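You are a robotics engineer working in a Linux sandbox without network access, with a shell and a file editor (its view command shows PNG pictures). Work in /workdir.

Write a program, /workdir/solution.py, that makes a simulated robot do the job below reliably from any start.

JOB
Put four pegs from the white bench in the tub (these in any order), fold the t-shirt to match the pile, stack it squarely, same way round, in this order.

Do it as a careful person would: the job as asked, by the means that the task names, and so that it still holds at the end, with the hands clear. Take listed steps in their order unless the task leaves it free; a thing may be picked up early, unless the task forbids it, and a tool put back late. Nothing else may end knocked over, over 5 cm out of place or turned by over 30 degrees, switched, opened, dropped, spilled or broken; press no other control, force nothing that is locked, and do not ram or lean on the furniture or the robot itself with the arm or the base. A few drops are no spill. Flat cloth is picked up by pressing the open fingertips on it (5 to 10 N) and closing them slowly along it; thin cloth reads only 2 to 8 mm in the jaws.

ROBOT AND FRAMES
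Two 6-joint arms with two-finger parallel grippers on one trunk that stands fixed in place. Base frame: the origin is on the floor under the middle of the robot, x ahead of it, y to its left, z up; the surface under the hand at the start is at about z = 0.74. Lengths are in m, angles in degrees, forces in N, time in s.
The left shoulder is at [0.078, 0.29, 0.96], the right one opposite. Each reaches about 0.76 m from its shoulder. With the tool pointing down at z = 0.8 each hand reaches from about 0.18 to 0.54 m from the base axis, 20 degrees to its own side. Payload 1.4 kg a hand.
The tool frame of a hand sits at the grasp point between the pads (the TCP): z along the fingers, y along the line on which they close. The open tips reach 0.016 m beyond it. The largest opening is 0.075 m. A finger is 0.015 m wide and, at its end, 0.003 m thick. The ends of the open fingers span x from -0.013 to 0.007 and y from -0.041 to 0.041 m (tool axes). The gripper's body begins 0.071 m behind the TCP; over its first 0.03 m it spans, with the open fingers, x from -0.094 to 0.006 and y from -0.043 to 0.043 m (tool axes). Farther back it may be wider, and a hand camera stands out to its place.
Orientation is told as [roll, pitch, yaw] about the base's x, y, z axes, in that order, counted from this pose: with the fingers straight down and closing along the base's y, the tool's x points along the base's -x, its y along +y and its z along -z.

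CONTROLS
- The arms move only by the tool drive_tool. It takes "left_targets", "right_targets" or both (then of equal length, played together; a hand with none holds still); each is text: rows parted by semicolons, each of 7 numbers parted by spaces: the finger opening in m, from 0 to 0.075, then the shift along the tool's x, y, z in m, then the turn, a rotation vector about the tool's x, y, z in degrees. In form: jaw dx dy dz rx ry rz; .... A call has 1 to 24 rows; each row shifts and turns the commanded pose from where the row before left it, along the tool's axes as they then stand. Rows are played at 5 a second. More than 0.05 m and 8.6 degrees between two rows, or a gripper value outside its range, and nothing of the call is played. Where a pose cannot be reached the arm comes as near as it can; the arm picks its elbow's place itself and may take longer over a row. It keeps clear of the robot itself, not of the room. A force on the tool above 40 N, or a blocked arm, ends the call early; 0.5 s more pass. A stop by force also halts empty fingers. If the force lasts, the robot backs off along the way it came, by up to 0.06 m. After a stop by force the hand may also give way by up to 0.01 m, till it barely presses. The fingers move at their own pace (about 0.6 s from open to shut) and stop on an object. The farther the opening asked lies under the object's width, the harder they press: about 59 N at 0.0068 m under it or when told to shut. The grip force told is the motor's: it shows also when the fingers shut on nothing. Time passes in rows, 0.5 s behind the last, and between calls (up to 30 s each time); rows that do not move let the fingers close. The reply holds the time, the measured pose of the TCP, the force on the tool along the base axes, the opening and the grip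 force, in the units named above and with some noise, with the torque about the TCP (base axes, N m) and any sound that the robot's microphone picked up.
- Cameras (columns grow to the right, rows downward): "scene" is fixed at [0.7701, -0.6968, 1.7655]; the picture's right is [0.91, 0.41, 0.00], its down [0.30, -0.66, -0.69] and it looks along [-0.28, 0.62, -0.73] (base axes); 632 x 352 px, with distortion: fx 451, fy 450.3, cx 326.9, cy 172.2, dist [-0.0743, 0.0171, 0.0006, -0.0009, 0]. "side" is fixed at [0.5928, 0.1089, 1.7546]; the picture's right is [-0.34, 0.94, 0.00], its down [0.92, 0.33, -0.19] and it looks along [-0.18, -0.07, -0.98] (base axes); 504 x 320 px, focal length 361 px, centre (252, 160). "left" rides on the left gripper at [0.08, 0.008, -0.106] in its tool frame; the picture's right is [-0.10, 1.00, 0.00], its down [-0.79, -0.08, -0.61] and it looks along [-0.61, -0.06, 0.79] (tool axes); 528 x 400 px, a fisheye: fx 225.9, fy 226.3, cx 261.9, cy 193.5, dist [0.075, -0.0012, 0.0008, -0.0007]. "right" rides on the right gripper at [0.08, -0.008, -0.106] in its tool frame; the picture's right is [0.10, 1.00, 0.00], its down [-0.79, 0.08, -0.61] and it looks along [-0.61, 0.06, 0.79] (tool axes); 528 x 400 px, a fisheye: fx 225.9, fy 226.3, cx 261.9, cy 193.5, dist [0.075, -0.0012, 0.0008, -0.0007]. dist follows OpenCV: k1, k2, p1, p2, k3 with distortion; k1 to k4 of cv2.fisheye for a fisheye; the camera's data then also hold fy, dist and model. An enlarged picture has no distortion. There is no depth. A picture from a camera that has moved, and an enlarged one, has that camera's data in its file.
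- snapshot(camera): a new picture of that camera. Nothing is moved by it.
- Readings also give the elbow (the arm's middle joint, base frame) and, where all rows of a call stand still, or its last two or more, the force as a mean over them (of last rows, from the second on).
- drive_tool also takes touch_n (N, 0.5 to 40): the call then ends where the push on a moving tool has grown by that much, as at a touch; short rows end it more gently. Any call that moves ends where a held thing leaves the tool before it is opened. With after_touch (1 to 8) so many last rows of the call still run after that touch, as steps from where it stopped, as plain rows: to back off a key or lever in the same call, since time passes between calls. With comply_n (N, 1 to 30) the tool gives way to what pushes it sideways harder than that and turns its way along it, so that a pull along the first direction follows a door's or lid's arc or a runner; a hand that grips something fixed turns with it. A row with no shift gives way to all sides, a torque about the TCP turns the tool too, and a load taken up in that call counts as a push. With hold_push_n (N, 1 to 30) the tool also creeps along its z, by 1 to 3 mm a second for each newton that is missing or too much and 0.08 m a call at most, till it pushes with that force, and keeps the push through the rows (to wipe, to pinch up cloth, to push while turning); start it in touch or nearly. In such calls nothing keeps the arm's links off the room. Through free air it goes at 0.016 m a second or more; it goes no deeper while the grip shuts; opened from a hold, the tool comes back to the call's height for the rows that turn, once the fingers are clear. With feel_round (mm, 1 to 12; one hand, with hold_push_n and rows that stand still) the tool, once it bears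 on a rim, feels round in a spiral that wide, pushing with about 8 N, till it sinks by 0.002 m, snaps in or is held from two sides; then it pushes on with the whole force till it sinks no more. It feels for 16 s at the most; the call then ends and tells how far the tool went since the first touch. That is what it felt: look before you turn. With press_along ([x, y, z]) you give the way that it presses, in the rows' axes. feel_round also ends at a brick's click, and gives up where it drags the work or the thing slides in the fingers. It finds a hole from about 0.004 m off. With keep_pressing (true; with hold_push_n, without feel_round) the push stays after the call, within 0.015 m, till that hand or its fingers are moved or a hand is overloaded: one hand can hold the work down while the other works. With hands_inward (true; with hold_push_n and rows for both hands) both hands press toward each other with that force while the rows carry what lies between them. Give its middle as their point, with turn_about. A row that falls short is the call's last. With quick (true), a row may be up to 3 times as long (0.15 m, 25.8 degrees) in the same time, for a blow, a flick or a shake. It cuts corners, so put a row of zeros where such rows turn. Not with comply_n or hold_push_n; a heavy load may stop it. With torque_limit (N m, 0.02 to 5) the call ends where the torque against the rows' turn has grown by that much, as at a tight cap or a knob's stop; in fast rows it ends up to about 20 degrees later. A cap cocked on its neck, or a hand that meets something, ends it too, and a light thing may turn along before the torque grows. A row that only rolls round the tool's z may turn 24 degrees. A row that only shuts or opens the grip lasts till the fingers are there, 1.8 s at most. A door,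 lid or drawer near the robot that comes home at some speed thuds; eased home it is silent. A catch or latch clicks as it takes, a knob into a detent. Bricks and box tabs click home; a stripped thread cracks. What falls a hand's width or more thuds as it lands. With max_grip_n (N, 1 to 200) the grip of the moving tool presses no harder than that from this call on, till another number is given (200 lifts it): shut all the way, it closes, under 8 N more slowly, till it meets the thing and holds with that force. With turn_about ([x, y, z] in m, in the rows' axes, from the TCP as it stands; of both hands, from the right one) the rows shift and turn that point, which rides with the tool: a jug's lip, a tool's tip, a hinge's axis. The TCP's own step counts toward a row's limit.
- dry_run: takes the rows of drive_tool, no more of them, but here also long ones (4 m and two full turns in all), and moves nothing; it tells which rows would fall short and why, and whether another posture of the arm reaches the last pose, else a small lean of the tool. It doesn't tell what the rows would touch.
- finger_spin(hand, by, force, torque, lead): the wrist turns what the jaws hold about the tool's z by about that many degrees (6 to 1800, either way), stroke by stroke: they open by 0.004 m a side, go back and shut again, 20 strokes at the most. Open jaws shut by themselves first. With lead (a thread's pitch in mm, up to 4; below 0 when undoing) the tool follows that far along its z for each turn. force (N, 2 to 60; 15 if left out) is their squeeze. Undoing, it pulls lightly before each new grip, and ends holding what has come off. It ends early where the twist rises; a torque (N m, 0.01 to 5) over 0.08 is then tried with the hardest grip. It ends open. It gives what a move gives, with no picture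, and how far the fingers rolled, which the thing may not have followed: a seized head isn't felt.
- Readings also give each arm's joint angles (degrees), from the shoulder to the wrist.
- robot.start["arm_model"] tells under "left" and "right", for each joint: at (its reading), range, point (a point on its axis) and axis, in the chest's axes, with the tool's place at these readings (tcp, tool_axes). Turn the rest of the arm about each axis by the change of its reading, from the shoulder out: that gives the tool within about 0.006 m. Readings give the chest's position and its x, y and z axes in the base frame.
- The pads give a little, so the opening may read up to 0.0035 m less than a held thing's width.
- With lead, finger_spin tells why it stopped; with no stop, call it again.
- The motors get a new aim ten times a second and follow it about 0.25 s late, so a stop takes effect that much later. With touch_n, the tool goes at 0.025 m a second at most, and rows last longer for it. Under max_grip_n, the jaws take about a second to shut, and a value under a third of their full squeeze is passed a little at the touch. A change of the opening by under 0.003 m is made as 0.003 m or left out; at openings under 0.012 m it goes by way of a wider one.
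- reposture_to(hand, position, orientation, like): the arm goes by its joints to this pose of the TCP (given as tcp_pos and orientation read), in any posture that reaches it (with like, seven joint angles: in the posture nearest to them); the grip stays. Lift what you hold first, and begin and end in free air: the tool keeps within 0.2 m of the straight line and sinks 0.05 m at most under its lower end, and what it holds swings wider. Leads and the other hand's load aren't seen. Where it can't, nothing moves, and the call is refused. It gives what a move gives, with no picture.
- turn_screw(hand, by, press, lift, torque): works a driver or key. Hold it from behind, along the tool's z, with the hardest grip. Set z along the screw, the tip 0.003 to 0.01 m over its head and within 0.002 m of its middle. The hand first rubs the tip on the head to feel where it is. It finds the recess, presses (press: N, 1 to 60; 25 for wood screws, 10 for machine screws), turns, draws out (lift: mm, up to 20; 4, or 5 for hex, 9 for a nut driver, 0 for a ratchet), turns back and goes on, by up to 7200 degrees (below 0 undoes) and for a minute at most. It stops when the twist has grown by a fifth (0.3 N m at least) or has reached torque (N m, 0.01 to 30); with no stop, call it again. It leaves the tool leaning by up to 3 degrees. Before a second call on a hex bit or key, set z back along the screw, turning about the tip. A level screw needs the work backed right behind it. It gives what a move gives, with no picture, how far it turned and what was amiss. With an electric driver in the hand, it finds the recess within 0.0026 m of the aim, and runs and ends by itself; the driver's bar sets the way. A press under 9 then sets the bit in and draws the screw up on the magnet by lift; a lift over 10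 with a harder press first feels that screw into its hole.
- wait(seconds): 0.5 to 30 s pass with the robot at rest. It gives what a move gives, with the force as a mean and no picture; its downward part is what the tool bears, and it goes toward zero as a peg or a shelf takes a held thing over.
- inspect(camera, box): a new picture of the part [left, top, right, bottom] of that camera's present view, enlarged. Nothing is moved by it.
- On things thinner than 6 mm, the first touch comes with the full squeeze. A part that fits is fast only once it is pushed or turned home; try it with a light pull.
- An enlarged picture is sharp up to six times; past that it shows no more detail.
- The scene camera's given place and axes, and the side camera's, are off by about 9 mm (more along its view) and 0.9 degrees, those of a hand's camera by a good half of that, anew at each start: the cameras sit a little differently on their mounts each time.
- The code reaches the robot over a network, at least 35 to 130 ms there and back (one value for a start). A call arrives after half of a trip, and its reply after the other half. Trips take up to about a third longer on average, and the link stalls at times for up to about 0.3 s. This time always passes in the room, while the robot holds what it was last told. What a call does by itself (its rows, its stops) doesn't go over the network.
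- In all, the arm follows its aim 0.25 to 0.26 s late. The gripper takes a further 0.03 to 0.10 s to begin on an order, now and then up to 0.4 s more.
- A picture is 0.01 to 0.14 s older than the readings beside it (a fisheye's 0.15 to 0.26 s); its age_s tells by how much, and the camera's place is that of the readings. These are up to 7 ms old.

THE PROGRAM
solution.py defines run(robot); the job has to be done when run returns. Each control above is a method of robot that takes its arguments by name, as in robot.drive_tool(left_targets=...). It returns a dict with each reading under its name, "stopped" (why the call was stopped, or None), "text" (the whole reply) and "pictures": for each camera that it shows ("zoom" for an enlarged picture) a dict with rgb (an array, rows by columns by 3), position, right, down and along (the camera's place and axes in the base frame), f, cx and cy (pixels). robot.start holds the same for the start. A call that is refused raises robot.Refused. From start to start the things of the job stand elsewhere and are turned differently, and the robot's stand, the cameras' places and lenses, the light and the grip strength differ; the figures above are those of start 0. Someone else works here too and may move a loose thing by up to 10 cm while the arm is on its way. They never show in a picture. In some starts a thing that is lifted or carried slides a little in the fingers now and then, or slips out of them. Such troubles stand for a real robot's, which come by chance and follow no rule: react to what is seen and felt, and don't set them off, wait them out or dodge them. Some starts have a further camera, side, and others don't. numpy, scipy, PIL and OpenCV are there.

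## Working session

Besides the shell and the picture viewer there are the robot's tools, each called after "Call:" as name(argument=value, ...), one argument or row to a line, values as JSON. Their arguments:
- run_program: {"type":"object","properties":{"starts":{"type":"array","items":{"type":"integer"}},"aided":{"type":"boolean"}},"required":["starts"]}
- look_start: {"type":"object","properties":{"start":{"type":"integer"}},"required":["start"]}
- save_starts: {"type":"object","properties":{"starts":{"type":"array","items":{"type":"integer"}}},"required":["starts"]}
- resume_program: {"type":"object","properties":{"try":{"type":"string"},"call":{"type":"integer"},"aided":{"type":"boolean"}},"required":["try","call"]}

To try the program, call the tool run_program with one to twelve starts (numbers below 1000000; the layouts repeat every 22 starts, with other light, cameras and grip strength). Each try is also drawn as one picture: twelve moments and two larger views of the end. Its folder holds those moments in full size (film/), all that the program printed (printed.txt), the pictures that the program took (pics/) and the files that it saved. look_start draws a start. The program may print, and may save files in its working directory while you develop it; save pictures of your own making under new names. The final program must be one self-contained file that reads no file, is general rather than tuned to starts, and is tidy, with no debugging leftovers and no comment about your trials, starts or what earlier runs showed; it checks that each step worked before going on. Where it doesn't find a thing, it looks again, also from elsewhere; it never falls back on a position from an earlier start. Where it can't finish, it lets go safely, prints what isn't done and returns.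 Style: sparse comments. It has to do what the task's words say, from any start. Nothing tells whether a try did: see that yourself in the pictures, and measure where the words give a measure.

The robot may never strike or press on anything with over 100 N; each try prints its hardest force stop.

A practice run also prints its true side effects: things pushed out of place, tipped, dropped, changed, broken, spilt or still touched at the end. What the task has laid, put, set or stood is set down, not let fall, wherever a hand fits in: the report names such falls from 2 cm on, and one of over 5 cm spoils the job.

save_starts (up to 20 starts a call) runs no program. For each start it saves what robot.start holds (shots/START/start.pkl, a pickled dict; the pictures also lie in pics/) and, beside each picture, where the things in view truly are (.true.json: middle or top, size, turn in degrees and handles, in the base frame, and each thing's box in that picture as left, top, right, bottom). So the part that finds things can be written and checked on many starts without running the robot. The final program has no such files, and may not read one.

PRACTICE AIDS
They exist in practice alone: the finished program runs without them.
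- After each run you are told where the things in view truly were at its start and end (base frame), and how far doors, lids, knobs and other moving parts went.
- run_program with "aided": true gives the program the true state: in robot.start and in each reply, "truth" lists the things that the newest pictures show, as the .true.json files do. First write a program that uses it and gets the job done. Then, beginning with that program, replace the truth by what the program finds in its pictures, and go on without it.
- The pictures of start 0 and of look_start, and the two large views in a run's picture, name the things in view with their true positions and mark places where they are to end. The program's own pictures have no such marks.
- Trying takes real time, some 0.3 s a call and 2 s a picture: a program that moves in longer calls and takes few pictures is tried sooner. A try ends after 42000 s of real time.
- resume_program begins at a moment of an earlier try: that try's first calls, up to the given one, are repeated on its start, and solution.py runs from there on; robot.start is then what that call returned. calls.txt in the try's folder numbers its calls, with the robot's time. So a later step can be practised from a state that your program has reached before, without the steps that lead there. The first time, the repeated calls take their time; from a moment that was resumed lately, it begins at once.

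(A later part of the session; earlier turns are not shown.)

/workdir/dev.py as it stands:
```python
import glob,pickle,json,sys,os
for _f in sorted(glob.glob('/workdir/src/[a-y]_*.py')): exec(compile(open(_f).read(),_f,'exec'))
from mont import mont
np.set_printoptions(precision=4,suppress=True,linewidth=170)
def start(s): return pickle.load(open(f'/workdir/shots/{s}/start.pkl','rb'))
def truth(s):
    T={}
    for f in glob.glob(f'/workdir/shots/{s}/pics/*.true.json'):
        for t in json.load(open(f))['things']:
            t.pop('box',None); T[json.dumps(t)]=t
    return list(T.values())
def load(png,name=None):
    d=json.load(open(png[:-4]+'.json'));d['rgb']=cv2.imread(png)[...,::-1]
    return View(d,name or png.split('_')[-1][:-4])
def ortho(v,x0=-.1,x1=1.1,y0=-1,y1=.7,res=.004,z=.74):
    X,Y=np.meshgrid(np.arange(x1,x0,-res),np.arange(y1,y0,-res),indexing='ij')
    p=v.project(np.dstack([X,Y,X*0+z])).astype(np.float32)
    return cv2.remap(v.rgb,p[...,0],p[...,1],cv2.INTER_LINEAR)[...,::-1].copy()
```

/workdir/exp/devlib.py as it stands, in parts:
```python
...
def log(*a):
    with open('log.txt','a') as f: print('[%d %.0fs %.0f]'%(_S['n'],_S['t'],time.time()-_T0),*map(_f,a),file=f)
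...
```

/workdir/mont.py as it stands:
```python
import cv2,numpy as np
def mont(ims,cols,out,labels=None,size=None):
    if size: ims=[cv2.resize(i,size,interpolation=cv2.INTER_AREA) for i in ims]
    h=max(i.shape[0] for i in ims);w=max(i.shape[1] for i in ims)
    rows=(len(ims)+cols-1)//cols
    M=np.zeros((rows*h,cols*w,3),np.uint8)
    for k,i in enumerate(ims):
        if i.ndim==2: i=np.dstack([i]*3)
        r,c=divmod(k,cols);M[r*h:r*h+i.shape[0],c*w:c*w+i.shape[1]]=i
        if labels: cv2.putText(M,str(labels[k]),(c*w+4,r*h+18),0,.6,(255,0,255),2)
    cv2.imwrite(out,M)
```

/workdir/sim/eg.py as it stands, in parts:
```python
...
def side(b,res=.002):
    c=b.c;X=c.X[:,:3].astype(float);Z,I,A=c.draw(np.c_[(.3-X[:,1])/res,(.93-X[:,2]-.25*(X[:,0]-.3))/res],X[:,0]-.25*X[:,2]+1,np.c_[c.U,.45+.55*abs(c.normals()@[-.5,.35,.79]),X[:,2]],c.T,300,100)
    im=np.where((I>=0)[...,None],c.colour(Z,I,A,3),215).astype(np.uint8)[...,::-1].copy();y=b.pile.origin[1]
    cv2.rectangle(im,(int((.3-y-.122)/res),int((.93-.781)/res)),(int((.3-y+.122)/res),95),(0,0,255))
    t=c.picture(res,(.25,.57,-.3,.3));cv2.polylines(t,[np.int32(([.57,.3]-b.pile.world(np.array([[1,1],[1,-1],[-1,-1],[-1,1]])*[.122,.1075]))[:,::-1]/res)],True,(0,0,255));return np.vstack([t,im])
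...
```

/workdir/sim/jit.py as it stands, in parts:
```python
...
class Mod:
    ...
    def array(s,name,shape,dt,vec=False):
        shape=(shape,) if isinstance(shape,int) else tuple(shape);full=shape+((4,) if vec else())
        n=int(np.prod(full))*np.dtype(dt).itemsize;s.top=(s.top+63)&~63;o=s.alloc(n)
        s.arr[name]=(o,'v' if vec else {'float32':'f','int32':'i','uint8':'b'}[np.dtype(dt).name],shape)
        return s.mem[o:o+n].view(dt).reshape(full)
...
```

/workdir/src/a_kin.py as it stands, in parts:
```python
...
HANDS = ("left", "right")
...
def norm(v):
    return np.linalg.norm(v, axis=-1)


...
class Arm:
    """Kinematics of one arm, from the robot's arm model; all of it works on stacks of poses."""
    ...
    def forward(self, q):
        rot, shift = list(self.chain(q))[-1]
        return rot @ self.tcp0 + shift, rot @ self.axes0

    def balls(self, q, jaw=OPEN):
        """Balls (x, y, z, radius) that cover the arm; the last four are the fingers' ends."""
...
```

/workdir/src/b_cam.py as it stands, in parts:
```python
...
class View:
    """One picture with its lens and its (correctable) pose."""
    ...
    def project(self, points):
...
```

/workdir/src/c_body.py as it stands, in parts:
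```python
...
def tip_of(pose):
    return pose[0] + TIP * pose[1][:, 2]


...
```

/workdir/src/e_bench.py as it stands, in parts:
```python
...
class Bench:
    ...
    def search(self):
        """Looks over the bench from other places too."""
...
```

View /workdir/v/a.png

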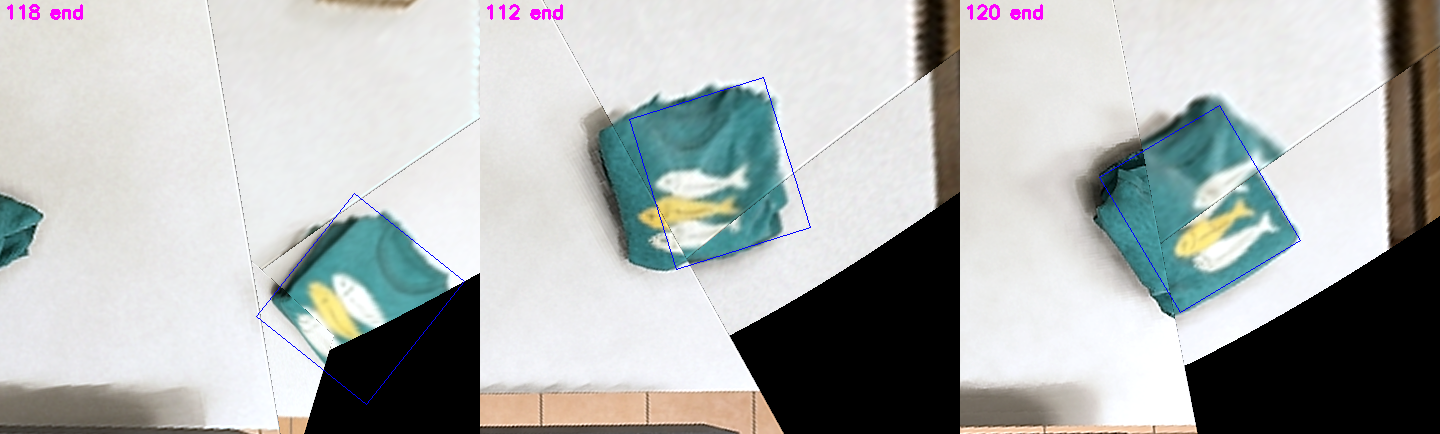

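```bash
cd /workdir; for d in runs/026_start{110,112,120,130} runs/023*; do echo == $d; grep -E "\] (tow |lies |pinched|FAIL)" $d/log.txt | awk '/\] lies/{f=1} f{print}' | cut -d']' -f2- | cut -c1-130; done; grep -v -E "\] (seen|STEP|cut|pegs)" runs/026_start123/log.txt | sed -n 36,62p | cut -c1-200; cat src/a_kin.py | sed -n 60,183p
```

```text
== runs/026_start110
 lies 1 [ 0.014 -0.004] -4.0485 0.0217 [-0.121 -0.108] [0.146 0.11 ]
 tow 0.0054 [-0.072  0.078] [[-0.0519, 0.0792], [-0.0716, 0.078]] 4.8659
 pinched [[0.4433, -0.494, 0.784]] [0.0039] [6.8]
 lies 1 [ 0.009 -0.003] 0.8185 0.0106 [-0.122 -0.108] [0.14  0.109]
 tow 0.0038 [-0.072  0.078] [[-0.0636, 0.0736], [-0.0686, 0.081]] -0.4566
 pinched [[0.4287, -0.4966, 0.7841]] [0.0045] [6.2]
 lies 1 [ 0.008 -0.001] 2.0014 0.0115 [-0.121 -0.108] [0.139 0.11 ]
== runs/026_start112
 lies 1 [-0.016  0.014] 9.0437 0.0339 [-0.131 -0.101] [0.124 0.143]
 tow 0.0009 [-0.072  0.075] [[-0.0985, 0.0766], [-0.0777, 0.0958]] -8.7625
 pinched [[0.4119, -0.4163, 0.7842]] [0.0062] [7.3]
 lies 1 [-0.012  0.023] 7.2004 0.0387 [-0.124 -0.097] [0.122 0.143]
 tow 0.1237 [-0.08  -0.077] [[-0.0816, -0.0636], [-0.1037, -0.0533]] -7.1721
 pinched [[0.4794, -0.555, 0.7853]] [0.007] [6.8]
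 lies 1 [-0.02   0.026] 3.7978 0.0338 [-0.132 -0.098] [0.122 0.141]
 tow 0.0882 [-0.08  -0.077] [[-0.0945, -0.0566], [-0.1067, -0.0503]] -4.0495
 pinched [[0.4633, -0.5544, 0.7853]] [0.0047] [6.5]
 lies 1 [-0.024  0.03 ] 2.0132 0.0337 [-0.135 -0.098] [0.12  0.139]
 tow 0.0009 [-0.072  0.075] [[-0.0981, 0.1018], [-0.0897, 0.1018]] -1.8588
 pinched [[0.402, -0.3932, 0.7719]] [0.0] [0.9]
 FAIL the fingers did not get hold of the cloth
 lies 1 [-0.016  0.029] 5.3849 0.0409 [-0.124 -0.105] [0.128 0.135]
 tow 0.095 [-0.075 -0.073] [[-0.084, -0.0504], [-0.1025, -0.046]] -5.1358
 pinched [[0.4727, -0.5449, 0.7844]] [0.0062] [8.2]
 lies 1 [-0.022  0.032] 1.3784 0.0345 [-0.132 -0.105] [0.127 0.134]
 tow 0.0602 [-0.08  -0.077] [[-0.1001, -0.0475], [-0.1067, -0.0503]] -0.849
 pinched [[0.4472, -0.5458, 0.772]] [0.0016] [3.3]
 FAIL the fingers did not get hold of the cloth
 lies 1 [-0.021  0.036] -2.2743 0.041 [-0.128 -0.101] [0.132 0.137]
 tow 0.0426 [-0.075 -0.073] [[-0.099, -0.0338], [-0.1025, -0.046]] 2.0559
 pinched [[0.4425, -0.5291, 0.7667]] [0.002] [1.3]
 FAIL the fingers did not get hold of the cloth
== runs/026_start120
 lies 1 [-0.015  0.01 ] 6.8414 0.0286 [-0.14  -0.104] [0.118 0.139]
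 tow 0.0012 [-0.085  0.08 ] [[-0.1097, 0.08], [-0.0914, 0.0955]] -7.1737
 pinched [[0.3415, -0.5388, 0.7834]] [0.0027] [6.5]
 lies 1 [-0.015  0.013] 5.5431 0.0252 [-0.133 -0.102] [0.115 0.14 ]
 tow 0.0012 [-0.085  0.08 ] [[-0.1073, 0.0849], [-0.0944, 0.0925]] -4.2978
 pinched [[0.3402, -0.5338, 0.7842]] [0.0019] [5.2]
 FAIL the fingers did not get hold of the cloth
 lies 1 [-0.017  0.018] 6.6934 0.0323 [-0.134 -0.101] [0.114 0.141]
 tow 0.0012 [-0.081  0.076] [[-0.1062, 0.0841], [-0.0902, 0.0973]] -6.2574
 pinched [[0.341, -0.5326, 0.7839]] [0.0046] [8.1]
 lies 1 [-0.014  0.018] 3.7817 0.0263 [-0.131 -0.098] [0.114 0.14 ]
 tow 0.0012 [-0.085  0.08 ] [[-0.1048, 0.093], [-0.0944, 0.0985]] -3.339
 pinched [[0.3383, -0.5245, 0.7832]] [0.0023] [7.2]
== runs/026_start130
 lies 1 [-0.011  0.006] 5.805 0.0225 [-0.127 -0.107] [0.127 0.14 ]
 tow 0.0008 [-0.078  0.073] [[-0.0962, 0.071], [-0.081, 0.0821]] -5.6908
 pinched [[0.3866, -0.4437, 0.787]] [0.006] [9.5]
 lies 1 [-0.01   0.006] 5.175 0.0204 [-0.12  -0.107] [0.127 0.139]
 tow 0.0008 [-0.078  0.073] [[-0.0947, 0.072], [-0.081, 0.0821]] -5.1548
 pinched [[0.385, -0.442, 0.7871]] [0.0039] [7.7]
 lies 1 [-0.01   0.008] 4.5074 0.0182 [-0.117 -0.105] [0.127 0.139]
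 tow 0.0008 [-0.078  0.073] [[-0.093, 0.0744], [-0.081, 0.0821]] -4.2604
 pinched [[0.3865, -0.4403, 0.7857]] [0.0034] [8.3]
 lies 1 [-0.01   0.009] 4.6395 0.0187 [-0.117 -0.104] [0.127 0.139]
 tow 0.0008 [-0.078  0.073] [[-0.0935, 0.0752], [-0.081, 0.0821]] -4.1558
 pinched [[0.3838, -0.4377, 0.7841]] [0.0027] [6.7]
 lies 1 [-0.01   0.009] 4.171 0.0179 [-0.116 -0.103] [0.126 0.138]
 tow 0.0008 [-0.078  0.073] [[-0.0929, 0.0763], [-0.081, 0.0821]] -3.7888
 pinched [[0.3849, -0.438, 0.7842]] [0.0031] [7.1]
== runs/023_start5
 lies [0.019 0.001] -4.7939 0.0287 [-0.111 -0.1  ] [0.143 0.119]
 tow 0.0008 [-0.092  0.075] [[-0.0661, 0.0829], [-0.0864, 0.0796]] [0, 4.6869]
 pinched [[0.3159, -0.5501, 0.7891]] [0.0042] [9.1]
 lies [0.015 0.002] 0.383 0.0157 [-0.11  -0.099] [0.142 0.121]
 tow 0.3046 [-0.096 -0.084] [[-0.0808, -0.0827], [-0.0918, -0.0908]] [0, -0.3384]
 pinched [[0.3576, -0.7253, 0.7896]] [0.002] [8.0]
 FAIL the fingers did not get hold of the cloth
 lies [0.012 0.   ] -1.2393 0.0139 [-0.111 -0.1  ] [0.139 0.12 ]
[132 166s 811] FAIL a movement was stopped (out of reach)
[133 168s 819]   > right hand out of reach, approached as far as the arm can: row 6 (row 6: the arm would meet the robot's body; short by 0.024 m and 0.0 degrees)
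[139 172s 841] hook [0.172 0.204] 0.004 9.5656 [-0.245  0.692 -0.679]
[140 176s 851]   > right hand out of reach, approached as far as the arm can: row 10 (row 10: the arm would meet the robot's body; short by 0.013 m and 2.0 degrees)
[140 176s 851] FAIL a movement was stopped (out of reach)
[147 181s 876] hook [0.171 0.202] 0.004 9.6978 [-0.239  0.697 -0.676]
[148 185s 887]   > right hand out of reach, approached as far as the arm can: row 10 (row 10: the arm would meet the robot's body; short by 0.014 m and 2.0 degrees)
[148 185s 887] FAIL a movement was stopped (out of reach)
[155 190s 913] hook [0.171 0.202] 0.004 9.6978 [-0.239  0.697 -0.676]
[156 194s 924]   > right hand out of reach, approached as far as the arm can: row 10 (row 10: the arm would meet the robot's body; short by 0.017 m and 2.0 degrees)
[156 194s 924] FAIL a movement was stopped (out of reach)
[163 199s 953] hook [0.171 0.204] 0.004 9.6415 [-0.243  0.694 -0.678]
[164 203s 965]   > right hand out of reach, approached as far as the arm can: row 10 (row 10: the arm would meet the robot's body; short by 0.016 m and 2.0 degrees)
[164 203s 965] FAIL a movement was stopped (out of reach)
[171 208s 995] hook [0.172 0.204] 0.004 9.5656 [-0.245  0.692 -0.679]
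[172 212s 1007]   > right hand out of reach, approached as far as the arm can: row 10 (row 10: the arm would meet the robot's body; short by 0.015 m and 2.0 degrees)
[172 212s 1007] FAIL a movement was stopped (out of reach)
[179 218s 1036] hook [0.172 0.204] 0.004 9.5656 [-0.245  0.692 -0.679]
[180 221s 1048]   > right hand out of reach, approached as far as the arm can: row 10 (row 10: the arm would meet the robot's body; short by 0.014 m and 2.0 degrees)
[180 221s 1048] FAIL a movement was stopped (out of reach)
[187 226s 1077] hook [0.171 0.202] 0.004 9.6978 [-0.239  0.697 -0.676]
[188 230s 1088]   > right hand out of reach, approached as far as the arm can: row 10 (row 10: the arm would meet the robot's body; short by 0.014 m and 2.0 degrees)
[188 230s 1088] FAIL a movement was stopped (out of reach)
[195 236s 1116] hook [0.172 0.204] 0.004 9.5656 [-0.245  0.692 -0.679]
[196 239s 1127]   > right hand out of reach, approached as far as the arm can: row 10 (row 10: the arm would meet the robot's body; short by 0.011 m and 2.0 degrees)
[196 239s 1127] FAIL a movement was stopped (out of reach)
[203 244s 1155] hook [0.172 0.204] 0.004 9.5656 [-0.245  0.692 -0.679]

def turn(vector):
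    vector = np.array(vector, float)
    return Rotation.from_rotvec(vector.reshape(-1, 3), degrees=True).as_matrix().reshape(vector.shape + (3,))


def turn_of(matrix):
    return Rotation.from_matrix(matrix).as_rotvec(degrees=True)


def apply(matrix, vector):
    return (matrix @ vector[..., None])[..., 0]


def facing(yaw, lean=0.0, toward=None):
    """Tool axes: fingers down, turned by yaw, then with the tips leant toward a heading."""
    yaw, lean, toward = np.broadcast_arrays(yaw, lean, yaw if toward is None else toward)
    return turn(at(way(toward - 90), 0) * lean[..., None]) @ turn(UP * yaw[..., None]) @ DOWNWARD


class Frame:
    """A place and a heading on the bench; its own axes run ahead and to the left."""

    def __init__(self, origin, yaw):
        self.origin, self.yaw = np.array(origin[:2], float), float(wrap(yaw))
        self.axes = way([self.yaw, self.yaw + 90])

    def world(self, points):
        return np.asarray(points, float) @ self.axes + self.origin

    def local(self, points):
        return (np.asarray(points, float)[..., :2] - self.origin) @ self.axes.T


class Arm:
    """Kinematics of one arm, from the robot's arm model; all of it works on stacks of poses."""

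    def __init__(self, hand, model, chest):
        self.hand = hand
        self.q0 = np.array(model["at"], float)[JOINTS]
        self.range = np.array(model["range"], float)[JOINTS]
        self.point = np.array(model["point"], float)[JOINTS] + chest
        self.axis = unit(np.array(model["axis"], float)[JOINTS])
        self.tcp0 = np.array(model["tcp"], float) + chest
        self.axes0 = Rotation.from_matrix(np.array(model["tool_axes"], float).T).as_matrix()
        p, a = self.point, self.axis
        along = np.linalg.lstsq(np.c_[a[4], -a[5]], p[5] - p[4], rcond=None)[0][0]
        wrist = p[4] = p[4] + along * a[4]
        self.base = p[0][:2]
        self.offset = self.axes0.T @ (self.tcp0 - wrist)
        self.shoulder = np.array([norm(p[1][:2] - self.base), p[1][2]])
        self.links = [norm(p[2] - p[1]), norm(p[3] - p[2]), norm(wrist - p[3])]
        across = np.cross(UP, at(unit(wrist[:2] - self.base), 0))
        self.sense = np.sign([a[0][2], 1, 1, 1, a[4] @ np.cross(wrist - p[3], across), a[5] @ self.axes0[:, 2]])
        upper, fore, _ = self.links
        self.longest = np.sqrt(upper ** 2 + fore ** 2 + 2 * upper * fore * np.cos(np.radians(STRAIGHT)))
        self.zero = self.bias = np.zeros(6)
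        self.zero = self.q0 - self.solve(self.tcp0, self.axes0)[0]
        knee = p[2] + 0.035 * unit(p[3] - p[2]) + 0.04 * np.cross(unit(p[3] - p[2]), across)
        self.flesh = {1: np.c_[np.linspace(p[1], p[2], 5)[1:], [0.048, 0.048, 0.048, 0.058]],
                      2: np.c_[np.linspace(knee, p[3], 6), [0.084, 0.055, 0.044, 0.042, 0.046, 0.051]],
                      3: np.c_[[wrist + 0.068 * a[4] * self.sense[4]], [0.044]]}

    def chain(self, q):
        """The rotation and shift that each joint's link has made since the start."""
        rot, shift = np.eye(3), np.zeros(3)
        steps = turn(self.axis * (np.asarray(q) + self.bias - self.q0)[..., None])
        for point, step in zip(self.point, np.moveaxis(steps, -3, 0)):
            rot, shift = rot @ step, apply(rot, point - step @ point) + shift
            yield rot, shift

    def forward(self, q):
        rot, shift = list(self.chain(q))[-1]
        return rot @ self.tcp0 + shift, rot @ self.axes0

    def balls(self, q, jaw=OPEN):
        """Balls (x, y, z, radius) that cover the arm; the last four are the fingers' ends."""
        links = list(self.chain(q))
        finger = FINGER_BALLS + [0, jaw / 2, 0, 0]
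        hand = np.vstack([HAND_BALLS, np.stack([finger, finger * [1, -1, 1, 1]], 1).reshape(-1, 4)])
        parts = {**self.flesh, 5: np.c_[self.tcp0 + hand[:, :3] @ self.axes0.T, hand[:, 3]]}
        centres = np.concatenate([part[:, :3] @ np.swapaxes(links[i][0], -1, -2) + links[i][1][..., None, :]
                                  for i, part in parts.items()], -2)
        radii = np.concatenate([part[:, 3:] for part in parts.values()])
        return np.concatenate([centres, radii + 0 * centres[..., :1]], -1)

    def solve(self, pos, axes):
        """Joint readings for a pose, and the room (degrees) that each joint has left."""
        wrist = pos - axes @ self.offset
        flat = wrist[..., :2] - self.base
        radius = norm(flat) + 1e-9
        c, s = flat[..., 0] / radius, flat[..., 1] / radius
        x, z = ((c * v[..., 0] + s * v[..., 1], c * v[..., 1] - s * v[..., 0], v[..., 2])
                for v in (axes[..., 0], axes[..., 2]))
        pitch, side = np.arctan2(z[0], -z[2]), np.arcsin(np.clip(z[1], -1, 1))
        cp, sp = np.sin(pitch), np.cos(pitch)
        roll = np.arctan2(x[0] * z[1] * cp + x[1] * (z[2] * sp - z[0] * cp) - x[2] * z[1] * sp,
                          x[0] * sp + x[2] * cp)
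        upper, fore, last = self.links
        r, h = radius - last * cp - self.shoulder[0], wrist[..., 2] + last * sp - self.shoulder[1]
        cos_bend = (r * r + h * h - upper ** 2 - fore ** 2) / (2 * upper * fore)
        bend = np.arccos(np.clip(cos_bend, -1, np.cos(np.radians(STRAIGHT - 2))))
        first = -np.arctan2(h, r) - np.arctan2(fore * np.sin(bend), upper + fore * np.cos(bend))
        raw = np.degrees(np.stack([np.arctan2(s, c), first, bend, np.pi / 2 - pitch - first - bend, side, roll], -1))
        middle = self.range.mean(1)
        q = middle + wrap(self.zero + self.sense * raw - self.bias - middle)
        room = np.minimum(q - self.range[:, 0], self.range[:, 1] - q)
        room[..., 2] = np.minimum(2 + 500 * (self.longest - np.hypot(r, h)), self.range[2, 1] - q[..., 2])
        return q, room

    def outreach(self, q):
        """How far the wrist is ahead of the axis of the first joint."""
        pitches = np.cumsum(np.radians(q + self.bias - self.zero)[..., 1:4], -1)
        return self.shoulder[0] + np.cos(pitches) @ self.links

    def pressing(self, q):
        """By how much the joints' aims must lead them for the fingertips to press down with one newton."""
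        pos, axes = self.forward(q)
        levers = [np.cross(rot @ axis, pos + TIP * axes[:, 2] - rot @ point - shift)[2]
                  for axis, point, (rot, shift) in zip(self.axis, self.point, self.chain(q))]
        return np.degrees(-np.array(levers) / STIFFNESS)

    def bearing(self, xy):
        return heading(np.asarray(xy)[..., :2] - self.base)
```

```bash
cd /workdir; export OPENBLAS_NUM_THREADS=1; sed -n 1,40p src/a_kin.py; cat > tmp/tk.py <<'E'
exec(open('/workdir/dev.py').read())
import re
from numpy import array
np.set_printoptions(precision=3,suppress=True,linewidth=200)
S=pickle.load(open('runs/026_start123/rec.pkl','rb'))[0];arm={h:Arm(h,S['arm_model'][h],np.array(S['chest position'])) for h in HANDS};print(arm['left'].range,S['chest position'],arm['left'].base)
T=open('runs/026_start123/log.txt').read().split('\n');n=0
for a,b in zip(T,T[1:]):
    if 'would meet' in a and '] cut' in b and n<7:
        n+=1;print(a[10:]);row=int(re.search(r'\(row (\d+)',a).group(1))
        for h,q,bias,_,Q in eval(b.split('cut ')[1]):
            if '> '+h not in a: continue
            for name,j in(('before',Q[row-2]),('aim',Q[row-1]),('got',q)):
                p,ax=arm[h].forward(array(j));B=arm[h].balls(array(j),.004 if n>2 else .045);g=norm(np.maximum(abs(B[:,:3]-[0,0,.861])-[.125,.38,.023],0))-B[:,3];k=np.argsort(g)[:4]
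                print('  ',name,tip_of((p,ax)),ax[:,2],ax[:,0],k,g[k],B[k[0]])
E
python3 - < tmp/tk.py
```

```text
import contextlib
import itertools
from collections import Counter, namedtuple

import cv2
import numpy as np
from scipy import ndimage, optimize
from scipy.spatial import cKDTree
from scipy.spatial.transform import Rotation

HANDS = ("left", "right")
SIGN = {"left": 1.0, "right": -1.0}
OTHER = {"left": "right", "right": "left"}
UP = np.array([0.0, 0.0, 1.0])
DOWNWARD = np.diag([-1.0, 1.0, -1.0])
BENCH = 0.74
OPEN = 0.075
TIP = 0.016
JOINTS = [0, 1, 3, 4, 5, 6]
STRAIGHT = 12.0
STIFFNESS = np.array([75.0, 75, 75, 14, 14, 14])
HAND_BALLS = np.array([[-0.044, 0, -0.168, 0.036], [-0.048, 0, -0.11, 0.043],
                       [0.038, 0, -0.11, 0.012], [0.092, 0, -0.118, 0.02]])
FINGER_BALLS = np.array([[-0.078, 0.013, -0.063, 0.021], [-0.014, 0.013, -0.064, 0.021],
                         [-0.009, 0.005, -0.026, 0.014], [-0.003, 0.001, 0.005, 0.011]])


class Failure(Exception):
    """A step could not be done."""


# ---------------------------------------------------------------- geometry

def unit(v):
    v = np.asarray(v, float)
    return v / (np.linalg.norm(v, axis=-1, keepdims=True) + 1e-12)


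def norm(v):
    return np.linalg.norm(v, axis=-1)
[[-148.  173.]
 [ -88.  118.]
 [   2.  175.]
 [ -88.   88.]
 [   2.  178.]
 [-118.  118.]] [0.0001, -0.0001, 0.9602] [0.06 0.3 ]
7]   > left hand out of reach, approached as far as the arm can: row 3 (row 3: the arm would meet the robot's body; short by 0.015 m and 0.0 degrees)
   before [0.196 0.18  0.795] [-0.439 -0.329 -0.836] [-0.338 -0.802  0.493] [21 19 17 15] [0.054 0.056 0.06  0.082] [0.182 0.197 0.808 0.011]
   aim [0.176 0.179 0.771] [-0.437 -0.33  -0.837] [-0.339 -0.801  0.493] [17 19 21 15] [0.04  0.043 0.054 0.067] [0.186 0.235 0.84  0.021]
   got [0.188 0.181 0.783] [-0.433 -0.324 -0.841] [-0.344 -0.803  0.486] [19 17 21 15] [0.05  0.052 0.054 0.075] [0.186 0.216 0.82  0.014]
706]   > left hand out of reach, approached as far as the arm can: row 6 (row 6: the arm would meet the robot's body; short by 0.013 m and 0.0 degrees)
   before [0.197 0.183 0.795] [-0.472 -0.226 -0.852] [-0.332 -0.85   0.409] [21 19 17 15] [0.054 0.058 0.064 0.085] [0.184 0.2   0.81  0.011]
   aim [0.176 0.183 0.771] [-0.474 -0.226 -0.851] [-0.33  -0.851  0.409] [19 17 21 15] [0.043 0.043 0.052 0.066] [0.176 0.214 0.812 0.014]
   got [0.187 0.183 0.781] [-0.466 -0.222 -0.856] [-0.337 -0.851  0.404] [19 21 17 15] [0.05  0.053 0.054 0.076] [0.187 0.214 0.822 0.014]
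756]   > left hand out of reach, approached as far as the arm can: row 7 (row 7: the arm would meet the robot's body; short by 0.004 m and 5.0 degrees)
   before [0.191 0.219 0.812] [-0.612 -0.046 -0.79 ] [-0.45   0.842  0.299] [22 21 20  0] [0.063 0.068 0.077 0.085] [0.197 0.215 0.821 0.011]
   aim [0.181 0.218 0.812] [-0.658 -0.003 -0.753] [-0.25   0.944  0.215] [22 21 20 19] [0.053 0.058 0.067 0.077] [0.187 0.214 0.821 0.011]
   got [0.186 0.219 0.812] [-0.637 -0.019 -0.771] [-0.327  0.912  0.247] [22 21 20 19] [0.058 0.063 0.072 0.082] [0.192 0.215 0.821 0.011]
811]   > right hand out of reach, approached as far as the arm can: row 12 (row 12: the arm would meet the robot's body; short by 0.01 m and 1.0 degrees)
   before [0.146 0.145 0.742] [-0.625  0.295 -0.723] [-0.247 -0.953 -0.175] [17  0 15 19] [0.048 0.056 0.059 0.06 ] [0.189 0.135 0.813 0.021]
   aim [0.14  0.138 0.743] [-0.639  0.288 -0.713] [-0.243 -0.955 -0.168] [17 15 19  0] [0.043 0.054 0.057 0.057] [0.183 0.13  0.812 0.021]
   got [0.157 0.153 0.748] [-0.603  0.329 -0.726] [-0.26  -0.942 -0.211] [17  0 19 15] [0.054 0.057 0.062 0.068] [0.197 0.141 0.819 0.021]
819]   > right hand out of reach, approached as far as the arm can: row 6 (row 6: the arm would meet the robot's body; short by 0.024 m and 0.0 degrees)
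   before [0.167 0.153 0.775] [-0.603  0.33  -0.726] [-0.26  -0.942 -0.211] [19  0 21 17] [0.056 0.058 0.06  0.062] [0.189 0.148 0.812 0.014]
   aim [0.177 0.153 0.801] [-0.604  0.328 -0.727] [-0.26  -0.943 -0.209] [21 22  0 19] [0.051 0.057 0.059 0.06 ] [0.182 0.152 0.812 0.011]
   got [0.158 0.146 0.764] [-0.624  0.292 -0.725] [-0.245 -0.954 -0.174] [19 17  0 21] [0.053 0.054 0.057 0.063] [0.181 0.143 0.801 0.014]
851]   > right hand out of reach, approached as far as the arm can: row 10 (row 10: the arm would meet the robot's body; short by 0.013 m and 2.0 degrees)
   before [0.183 0.178 0.875] [-0.569  0.411 -0.712] [-0.405 -0.894 -0.192] [21 22  0 19] [0.052 0.056 0.063 0.071] [0.188 0.177 0.886 0.011]
   aim [0.166 0.181 0.842] [-0.613  0.367 -0.699] [-0.324 -0.924 -0.202] [21 22 19  0] [0.036 0.04  0.051 0.058] [0.172 0.181 0.852 0.011]
   got [0.173 0.179 0.856] [-0.593  0.388 -0.706] [-0.356 -0.912 -0.203] [21 22 19  0] [0.042 0.047 0.057 0.061] [0.178 0.177 0.866 0.011]
887]   > right hand out of reach, approached as far as the arm can: row 10 (row 10: the arm would meet the robot's body; short by 0.014 m and 2.0 degrees)
   before [0.182 0.177 0.876] [-0.573  0.414 -0.707] [-0.406 -0.893 -0.194] [21 22  0 19] [0.051 0.056 0.063 0.07 ] [0.187 0.175 0.886 0.011]
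   aim [0.166 0.179 0.841] [-0.618  0.369 -0.694] [-0.327 -0.924 -0.201] [21 22 19  0] [0.035 0.04  0.051 0.059] [0.171 0.178 0.852 0.011]
   got [0.175 0.18  0.856] [-0.595  0.391 -0.703] [-0.364 -0.91  -0.198] [21 22 19  0] [0.044 0.048 0.059 0.06 ] [0.18  0.179 0.866 0.011]
```

```bash
cd /workdir; ls runs/026_start123/film; python3 - <<'E'
import cv2,glob
from mont import mont
f=sorted(glob.glob('runs/026_start123/film/*'));ims=[cv2.imread(x) for x in f[3:7]];print(ims[0].shape)
s=cv2.imread(sorted(glob.glob('runs/026_start123/pics/*side.png'))[10]);c=cv2.imread(sorted(glob.glob('runs/026_start123/pics/*scene.png'))[10])
mont([cv2.resize(i,(800,500)) for i in ims[:2]+[s,c]],2,'v/a.png',['a','b','side','scene'])
E
```

```text
00_0s.png
01_38s.png
02_76s.png
03_119s.png
04_169s.png
05_236s.png
06_290s.png
07_345s.png
08_378s.png
09_427s.png
10_454s.png
11_489s.png
(400, 640, 3)
```

View /workdir/v/a.png

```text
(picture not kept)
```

```bash
cd /workdir; export OPENBLAS_NUM_THREADS=1; cat dev.py | head -30; cat > tmp/pf.py <<'E'
exec(open('/workdir/dev.py').read())
import glob
ims=[];L=[]
for s in list(range(22))+[4017,4007]:
    P=pickle.load(open(f'shots/{s}/start.pkl','rb'))['pictures'];row=[]
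    for c in('scene','side'):
        v=View(P[c],c);X,Y=np.meshgrid(np.arange(.24,0,-.002),np.arange(.48,-.48,-.004),indexing='ij');p=v.project(np.dstack([X,Y,X*0+.884])).astype(np.float32)
        im=cv2.remap(v.rgb,p,None,1)[...,::-1].copy();im[int(.115/.002),::6]=(0,0,255);im[::6,[25,215]]=(0,0,255);row.append(im)
    ims.append(np.vstack(row));L.append('%d (%d)'%(s,s%22))
mont(ims,6,'v/a.png',L)
E
python3 - < tmp/pf.py
```

```text
import glob,pickle,json,sys,os
for _f in sorted(glob.glob('/workdir/src/[a-y]_*.py')): exec(compile(open(_f).read(),_f,'exec'))
from mont import mont
np.set_printoptions(precision=4,suppress=True,linewidth=170)
def start(s): return pickle.load(open(f'/workdir/shots/{s}/start.pkl','rb'))
def truth(s):
    T={}
    for f in glob.glob(f'/workdir/shots/{s}/pics/*.true.json'):
        for t in json.load(open(f))['things']:
            t.pop('box',None); T[json.dumps(t)]=t
    return list(T.values())
def load(png,name=None):
    d=json.load(open(png[:-4]+'.json'));d['rgb']=cv2.imread(png)[...,::-1]
    return View(d,name or png.split('_')[-1][:-4])
def ortho(v,x0=-.1,x1=1.1,y0=-1,y1=.7,res=.004,z=.74):
    X,Y=np.meshgrid(np.arange(x1,x0,-res),np.arange(y1,y0,-res),indexing='ij')
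    p=v.project(np.dstack([X,Y,X*0+z])).astype(np.float32)
    return cv2.remap(v.rgb,p[...,0],p[...,1],cv2.INTER_LINEAR)[...,::-1].copy()Traceback (most recent call last):
  File "<stdin>", line 5, in <module>
FileNotFoundError: [Errno 2] No such file or directory: 'shots/4007/start.pkl'
```

View /workdir/v/a.png

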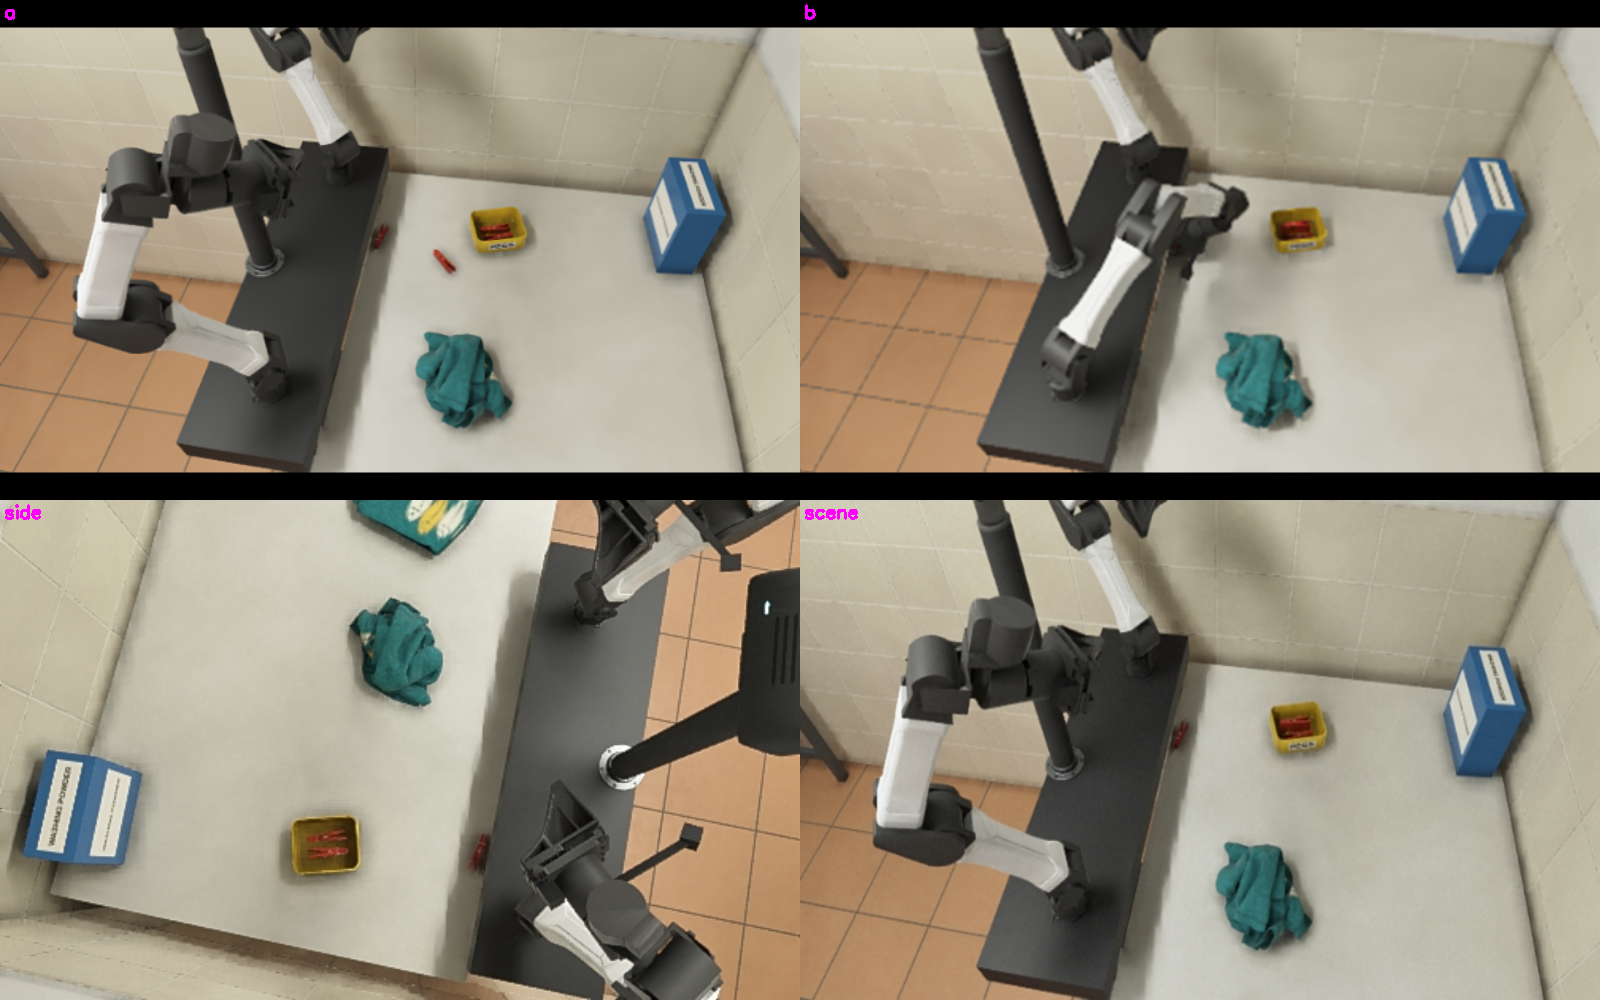

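```bash
cd /workdir; export OPENBLAS_NUM_THREADS=1; sed -i 's/,4007\]/]/' tmp/pf.py; python3 - < tmp/pf.py
```

```text
(no output)
```

View /workdir/v/a.png

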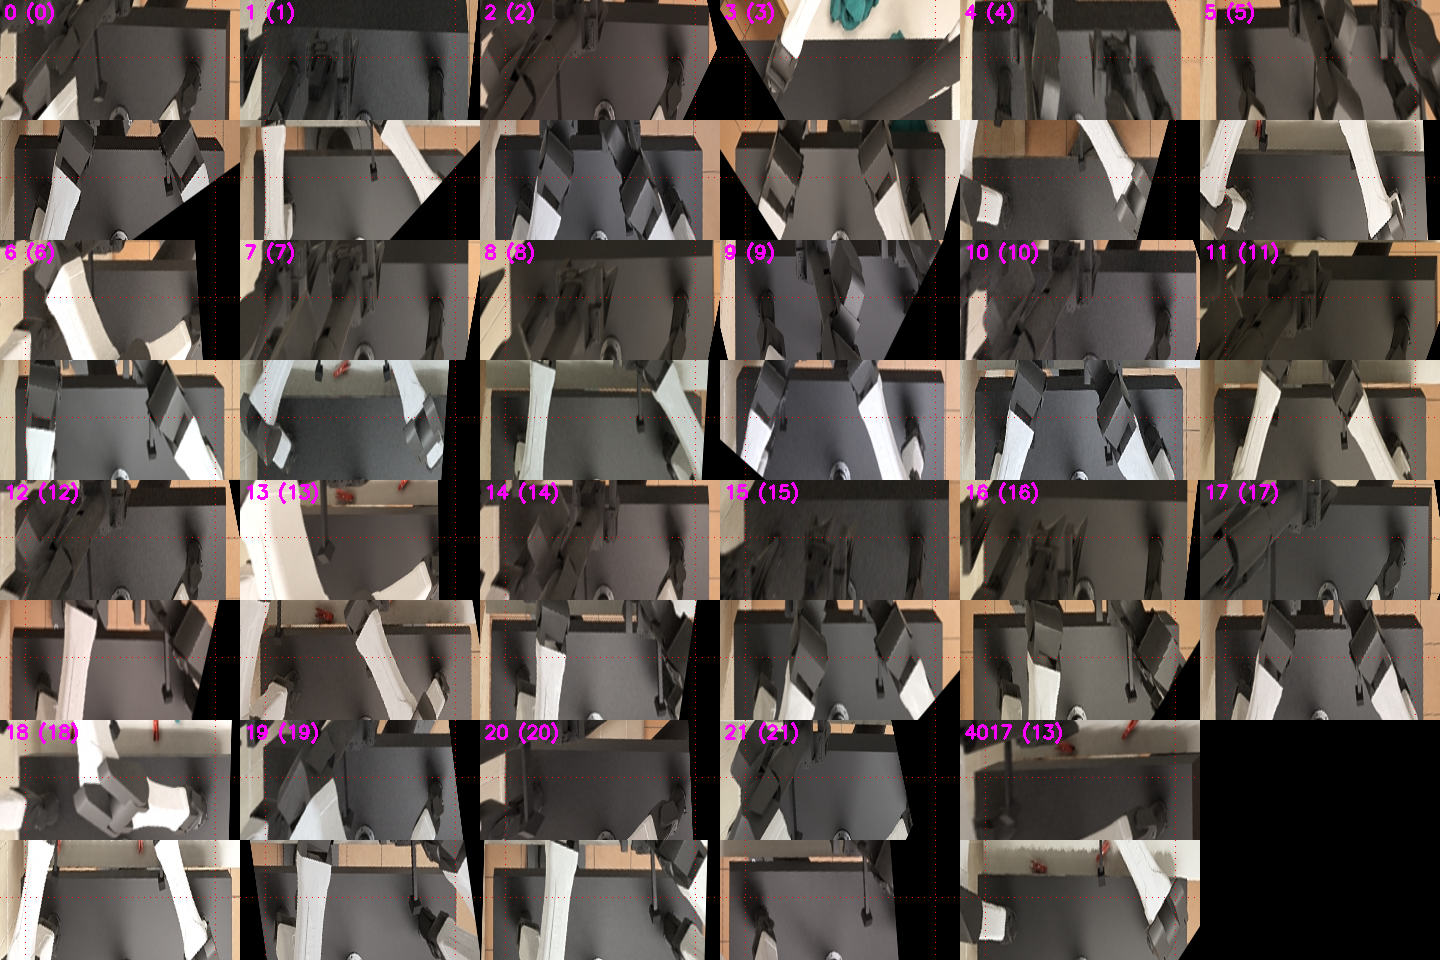

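```bash
cd /workdir; export OPENBLAS_NUM_THREADS=1; cat exp/e9.py | head -50; ls runs/015*/*.pkl; grep -n "TRUNK" src/*.py
```

```text
V={}
def rows_for(b,h,Q):
    pos,axes=b.model[h].forward(Q);lp,la=b.order[h];T=[]
    for p,a in zip(pos,axes):
        T.append(" ".join("%.5f"%v for v in(.042,*(la.T@(p-lp)),*turn_of(la.T@a))));lp,la=p,a
    return "; ".join(T)
def sample(b,h,g,n,lo,hi):
    arm=b.model[h];tip=g.uniform(lo,hi,(n,3));tip[::2,2]=g.uniform(.735,.8,len(tip[::2]));out=arm.bearing(tip)
    ax=facing(out+g.uniform(-105,105,n),g.uniform(-15,65,n),out+g.normal(0,40,n));pos=tip-TIP*ax[...,2];q,room=arm.solve(pos,ax);ok=room.min(1)>5
    return q[ok],pos[ok],ax[ok],arm.balls(q[ok],.042)
def probes(b,robot,g,N):
    D=[];room=Room();room.wall=9;S={h:sample(b,h,g,14000,[.22,-.33,.74],[.7,.33,1.3]) for h in HANDS}
    for h in HANDS: ok=room.clearance(S[h][3],0)[:,:-4].min(1)>.02;S[h]=[x[ok] for x in S[h]]
    I=[g.integers(len(S[h][0]),size=30000) for h in HANDS];A,B=S['left'][3][I[0]],S['right'][3][I[1]];gap=apart(A,B).min(1);seen={};s=np.linspace(0,1,7)[1:,None]
    for k in np.flatnonzero((gap>.045)&(gap<.07)):
        G=norm(A[k][:,None,:3]-B[k][:,:3])-A[k][:,None,3]-B[k][:,3];i,j=np.unravel_index(G.argmin(),G.shape)
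        if seen.get((i,j),0)>(8 if max(i,j)<15 else 1): continue
        h=HANDS[g.integers(2)];n=HANDS.index(h);d=unit(SIGN[h]*unit(B[k][j,:3]-A[k][i,:3])+g.normal(0,.15,3))*.09;Q={x:S[x][0][I[m][k]] for m,x in enumerate(HANDS)}
        q,r=b.model[h].solve(S[h][1][I[n][k]]+d,S[h][2][I[n][k]]);W={x:PARK+(Q[x]-PARK)*s for x in HANDS}
        if r.min()<3 or apart(*[b.model[x].balls(W[x],.042) for x in HANDS]).min()<.04 or room.clearance(b.model[h].balls(q),0)[:-8].min()<0: continue
        seen[i,j]=seen.get((i,j),0)+1
        try: t=robot.dry_run(**{x+'_targets':rows_for(b,x,np.vstack([W[x],q if x==h else Q[x]])) for x in HANDS})['text']
        except robot.Refused as e: t='REF '+str(e)
        D.append(('arm',h,Q,d,t))
        if len(D)>=N: break
    for h in HANDS:
        q0,pos,ax,A=sample(b,h,g,9000,[.13,-.45,.74],[.36,.45,1.05]);C=Room();C.wall=9;A2=A+[0,0,1,0];C.boxes={k:(f,hf,lo+1,hi+1) for k,(f,hf,lo,hi) in C.boxes.items()};c=C.clearance(A2,0);seen={};cnt=0
        for k in np.flatnonzero((c.min(1)>.025)&(c.min(1)<.045)):
            i=c[k].argmin();d=unit(-unit([C.clearance(A2[k]+np.r_[e*.001,0],0)[i]-c[k,i] for e in np.eye(3)])+g.normal(0,.1,3))*.08
            q,r=b.model[h].solve(pos[k]+d,ax[k]);W=PARK+(q0[k]-PARK)*s;BW=b.model[h].balls(W,.042)
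            if seen.get(i,0)>N//30 or r.min()<2 or C.clearance(BW+[0,0,1,0],0).min()<.02 or apart(BW,b.model[OTHER[h]].balls(PARK)).min()<.04: continue
            seen[i]=seen.get(i,0)+1;cnt+=1
            try: t=robot.dry_run(**{h+'_targets':rows_for(b,h,np.vstack([W,q]))})['text']
            except robot.Refused as e: t='REF '+str(e)
            D.append(('body',h,{h:q0[k]},d,t))
            if cnt>=N//6: break
    return D
def run(robot):
    robot=Spy(robot); b=Body(robot); B=Bench(b); B.get_bearings();g=np.random.default_rng(int(abs(robot.start['left_tcp_pos'][1])*1e5))
    R=[]
    for h in HANDS:
        spots=Grid((.24,-.6),(.72,.36),.01).xy.reshape(-1,2)
        gap=np.min([B.edge.local(spots)[:,0]+.03,cKDTree(B.grid.xy[B.shirt]).query(spots)[0]-.08,distance_to(spots,B.tub,TUB_HALF),distance_to(spots,B.pile,PILE_HALF)]+[distance_to(spots,p,PEG_HALF) for p in B.find_pegs()],0)
        spots=spots[gap>.06];rr=norm(spots-b.arm[h].base)
        for r in(.22,.32,.45,.55,.63):
            for k in np.argsort(abs(rr-r)+g.uniform(0,.02,len(rr)))[:5]:
                yaw=b.arm[h].bearing(spots[k])+g.uniform(-40,40);dp=.004+.012*rr[k]**2*8
                p=b.plan({h:[Station(at(spots[k],BENCH+u),yaw,LOOSE,RIGID) for u in(.12,.018,-dp/2,-dp)]},.02)
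                if p and p.cost<20:
                    for m in[lambda:Move(b).begin(p,.02).take(p,1,speed=.15),lambda:Move(b).take(p,2,speed=.04),lambda:Move(b).take(p,3,speed=.04),lambda:Move(b).take(p,0,speed=.15)]:
runs/015_start0/dry.pkl
runs/015_start0/press.pkl
runs/015_start0/rec.pkl
runs/015_start11/dry.pkl
runs/015_start11/press.pkl
runs/015_start11/rec.pkl
runs/015_start14/dry.pkl
runs/015_start14/press.pkl
runs/015_start14/rec.pkl
runs/015_start18/dry.pkl
runs/015_start18/press.pkl
runs/015_start18/rec.pkl
runs/015_start19/dry.pkl
runs/015_start19/press.pkl
runs/015_start19/rec.pkl
runs/015_start5/dry.pkl
runs/015_start5/press.pkl
runs/015_start5/rec.pkl
src/c_body.py:11:TRUNK_HALF = np.array([0.125, 0.38])
src/c_body.py:12:TRUNK_TOP = 0.884
src/c_body.py:13:TRUNK_MARGIN = np.repeat([0.016, 0.032, 0.045, 0.032], [11, 3, 1, 8])
src/c_body.py:52:        self.boxes = {"trunk": (Frame((0, 0), 0), TRUNK_HALF, TRUNK_TOP - 0.046, TRUNK_TOP),
src/c_body.py:63:            margin = TRUNK_MARGIN + caution if name == "trunk" else 0
src/c_body.py:340:            off_trunk = norm(np.maximum(abs(pos[1:]) - [*TRUNK_HALF, TRUNK_TOP], 0))
src/d_see.py:136:        edge = outline_of(corners_of(TRUNK_HALF)).points
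src/d_see.py:137:        shapes = [np.vstack([at(edge, TRUNK_TOP), at(edge, TRUNK_TOP - 0.04)])]
src/f_pegs.py:40:            away = np.array([max(TRUNK_HALF[0] + 0.115 - here[0], 0), 0])
```

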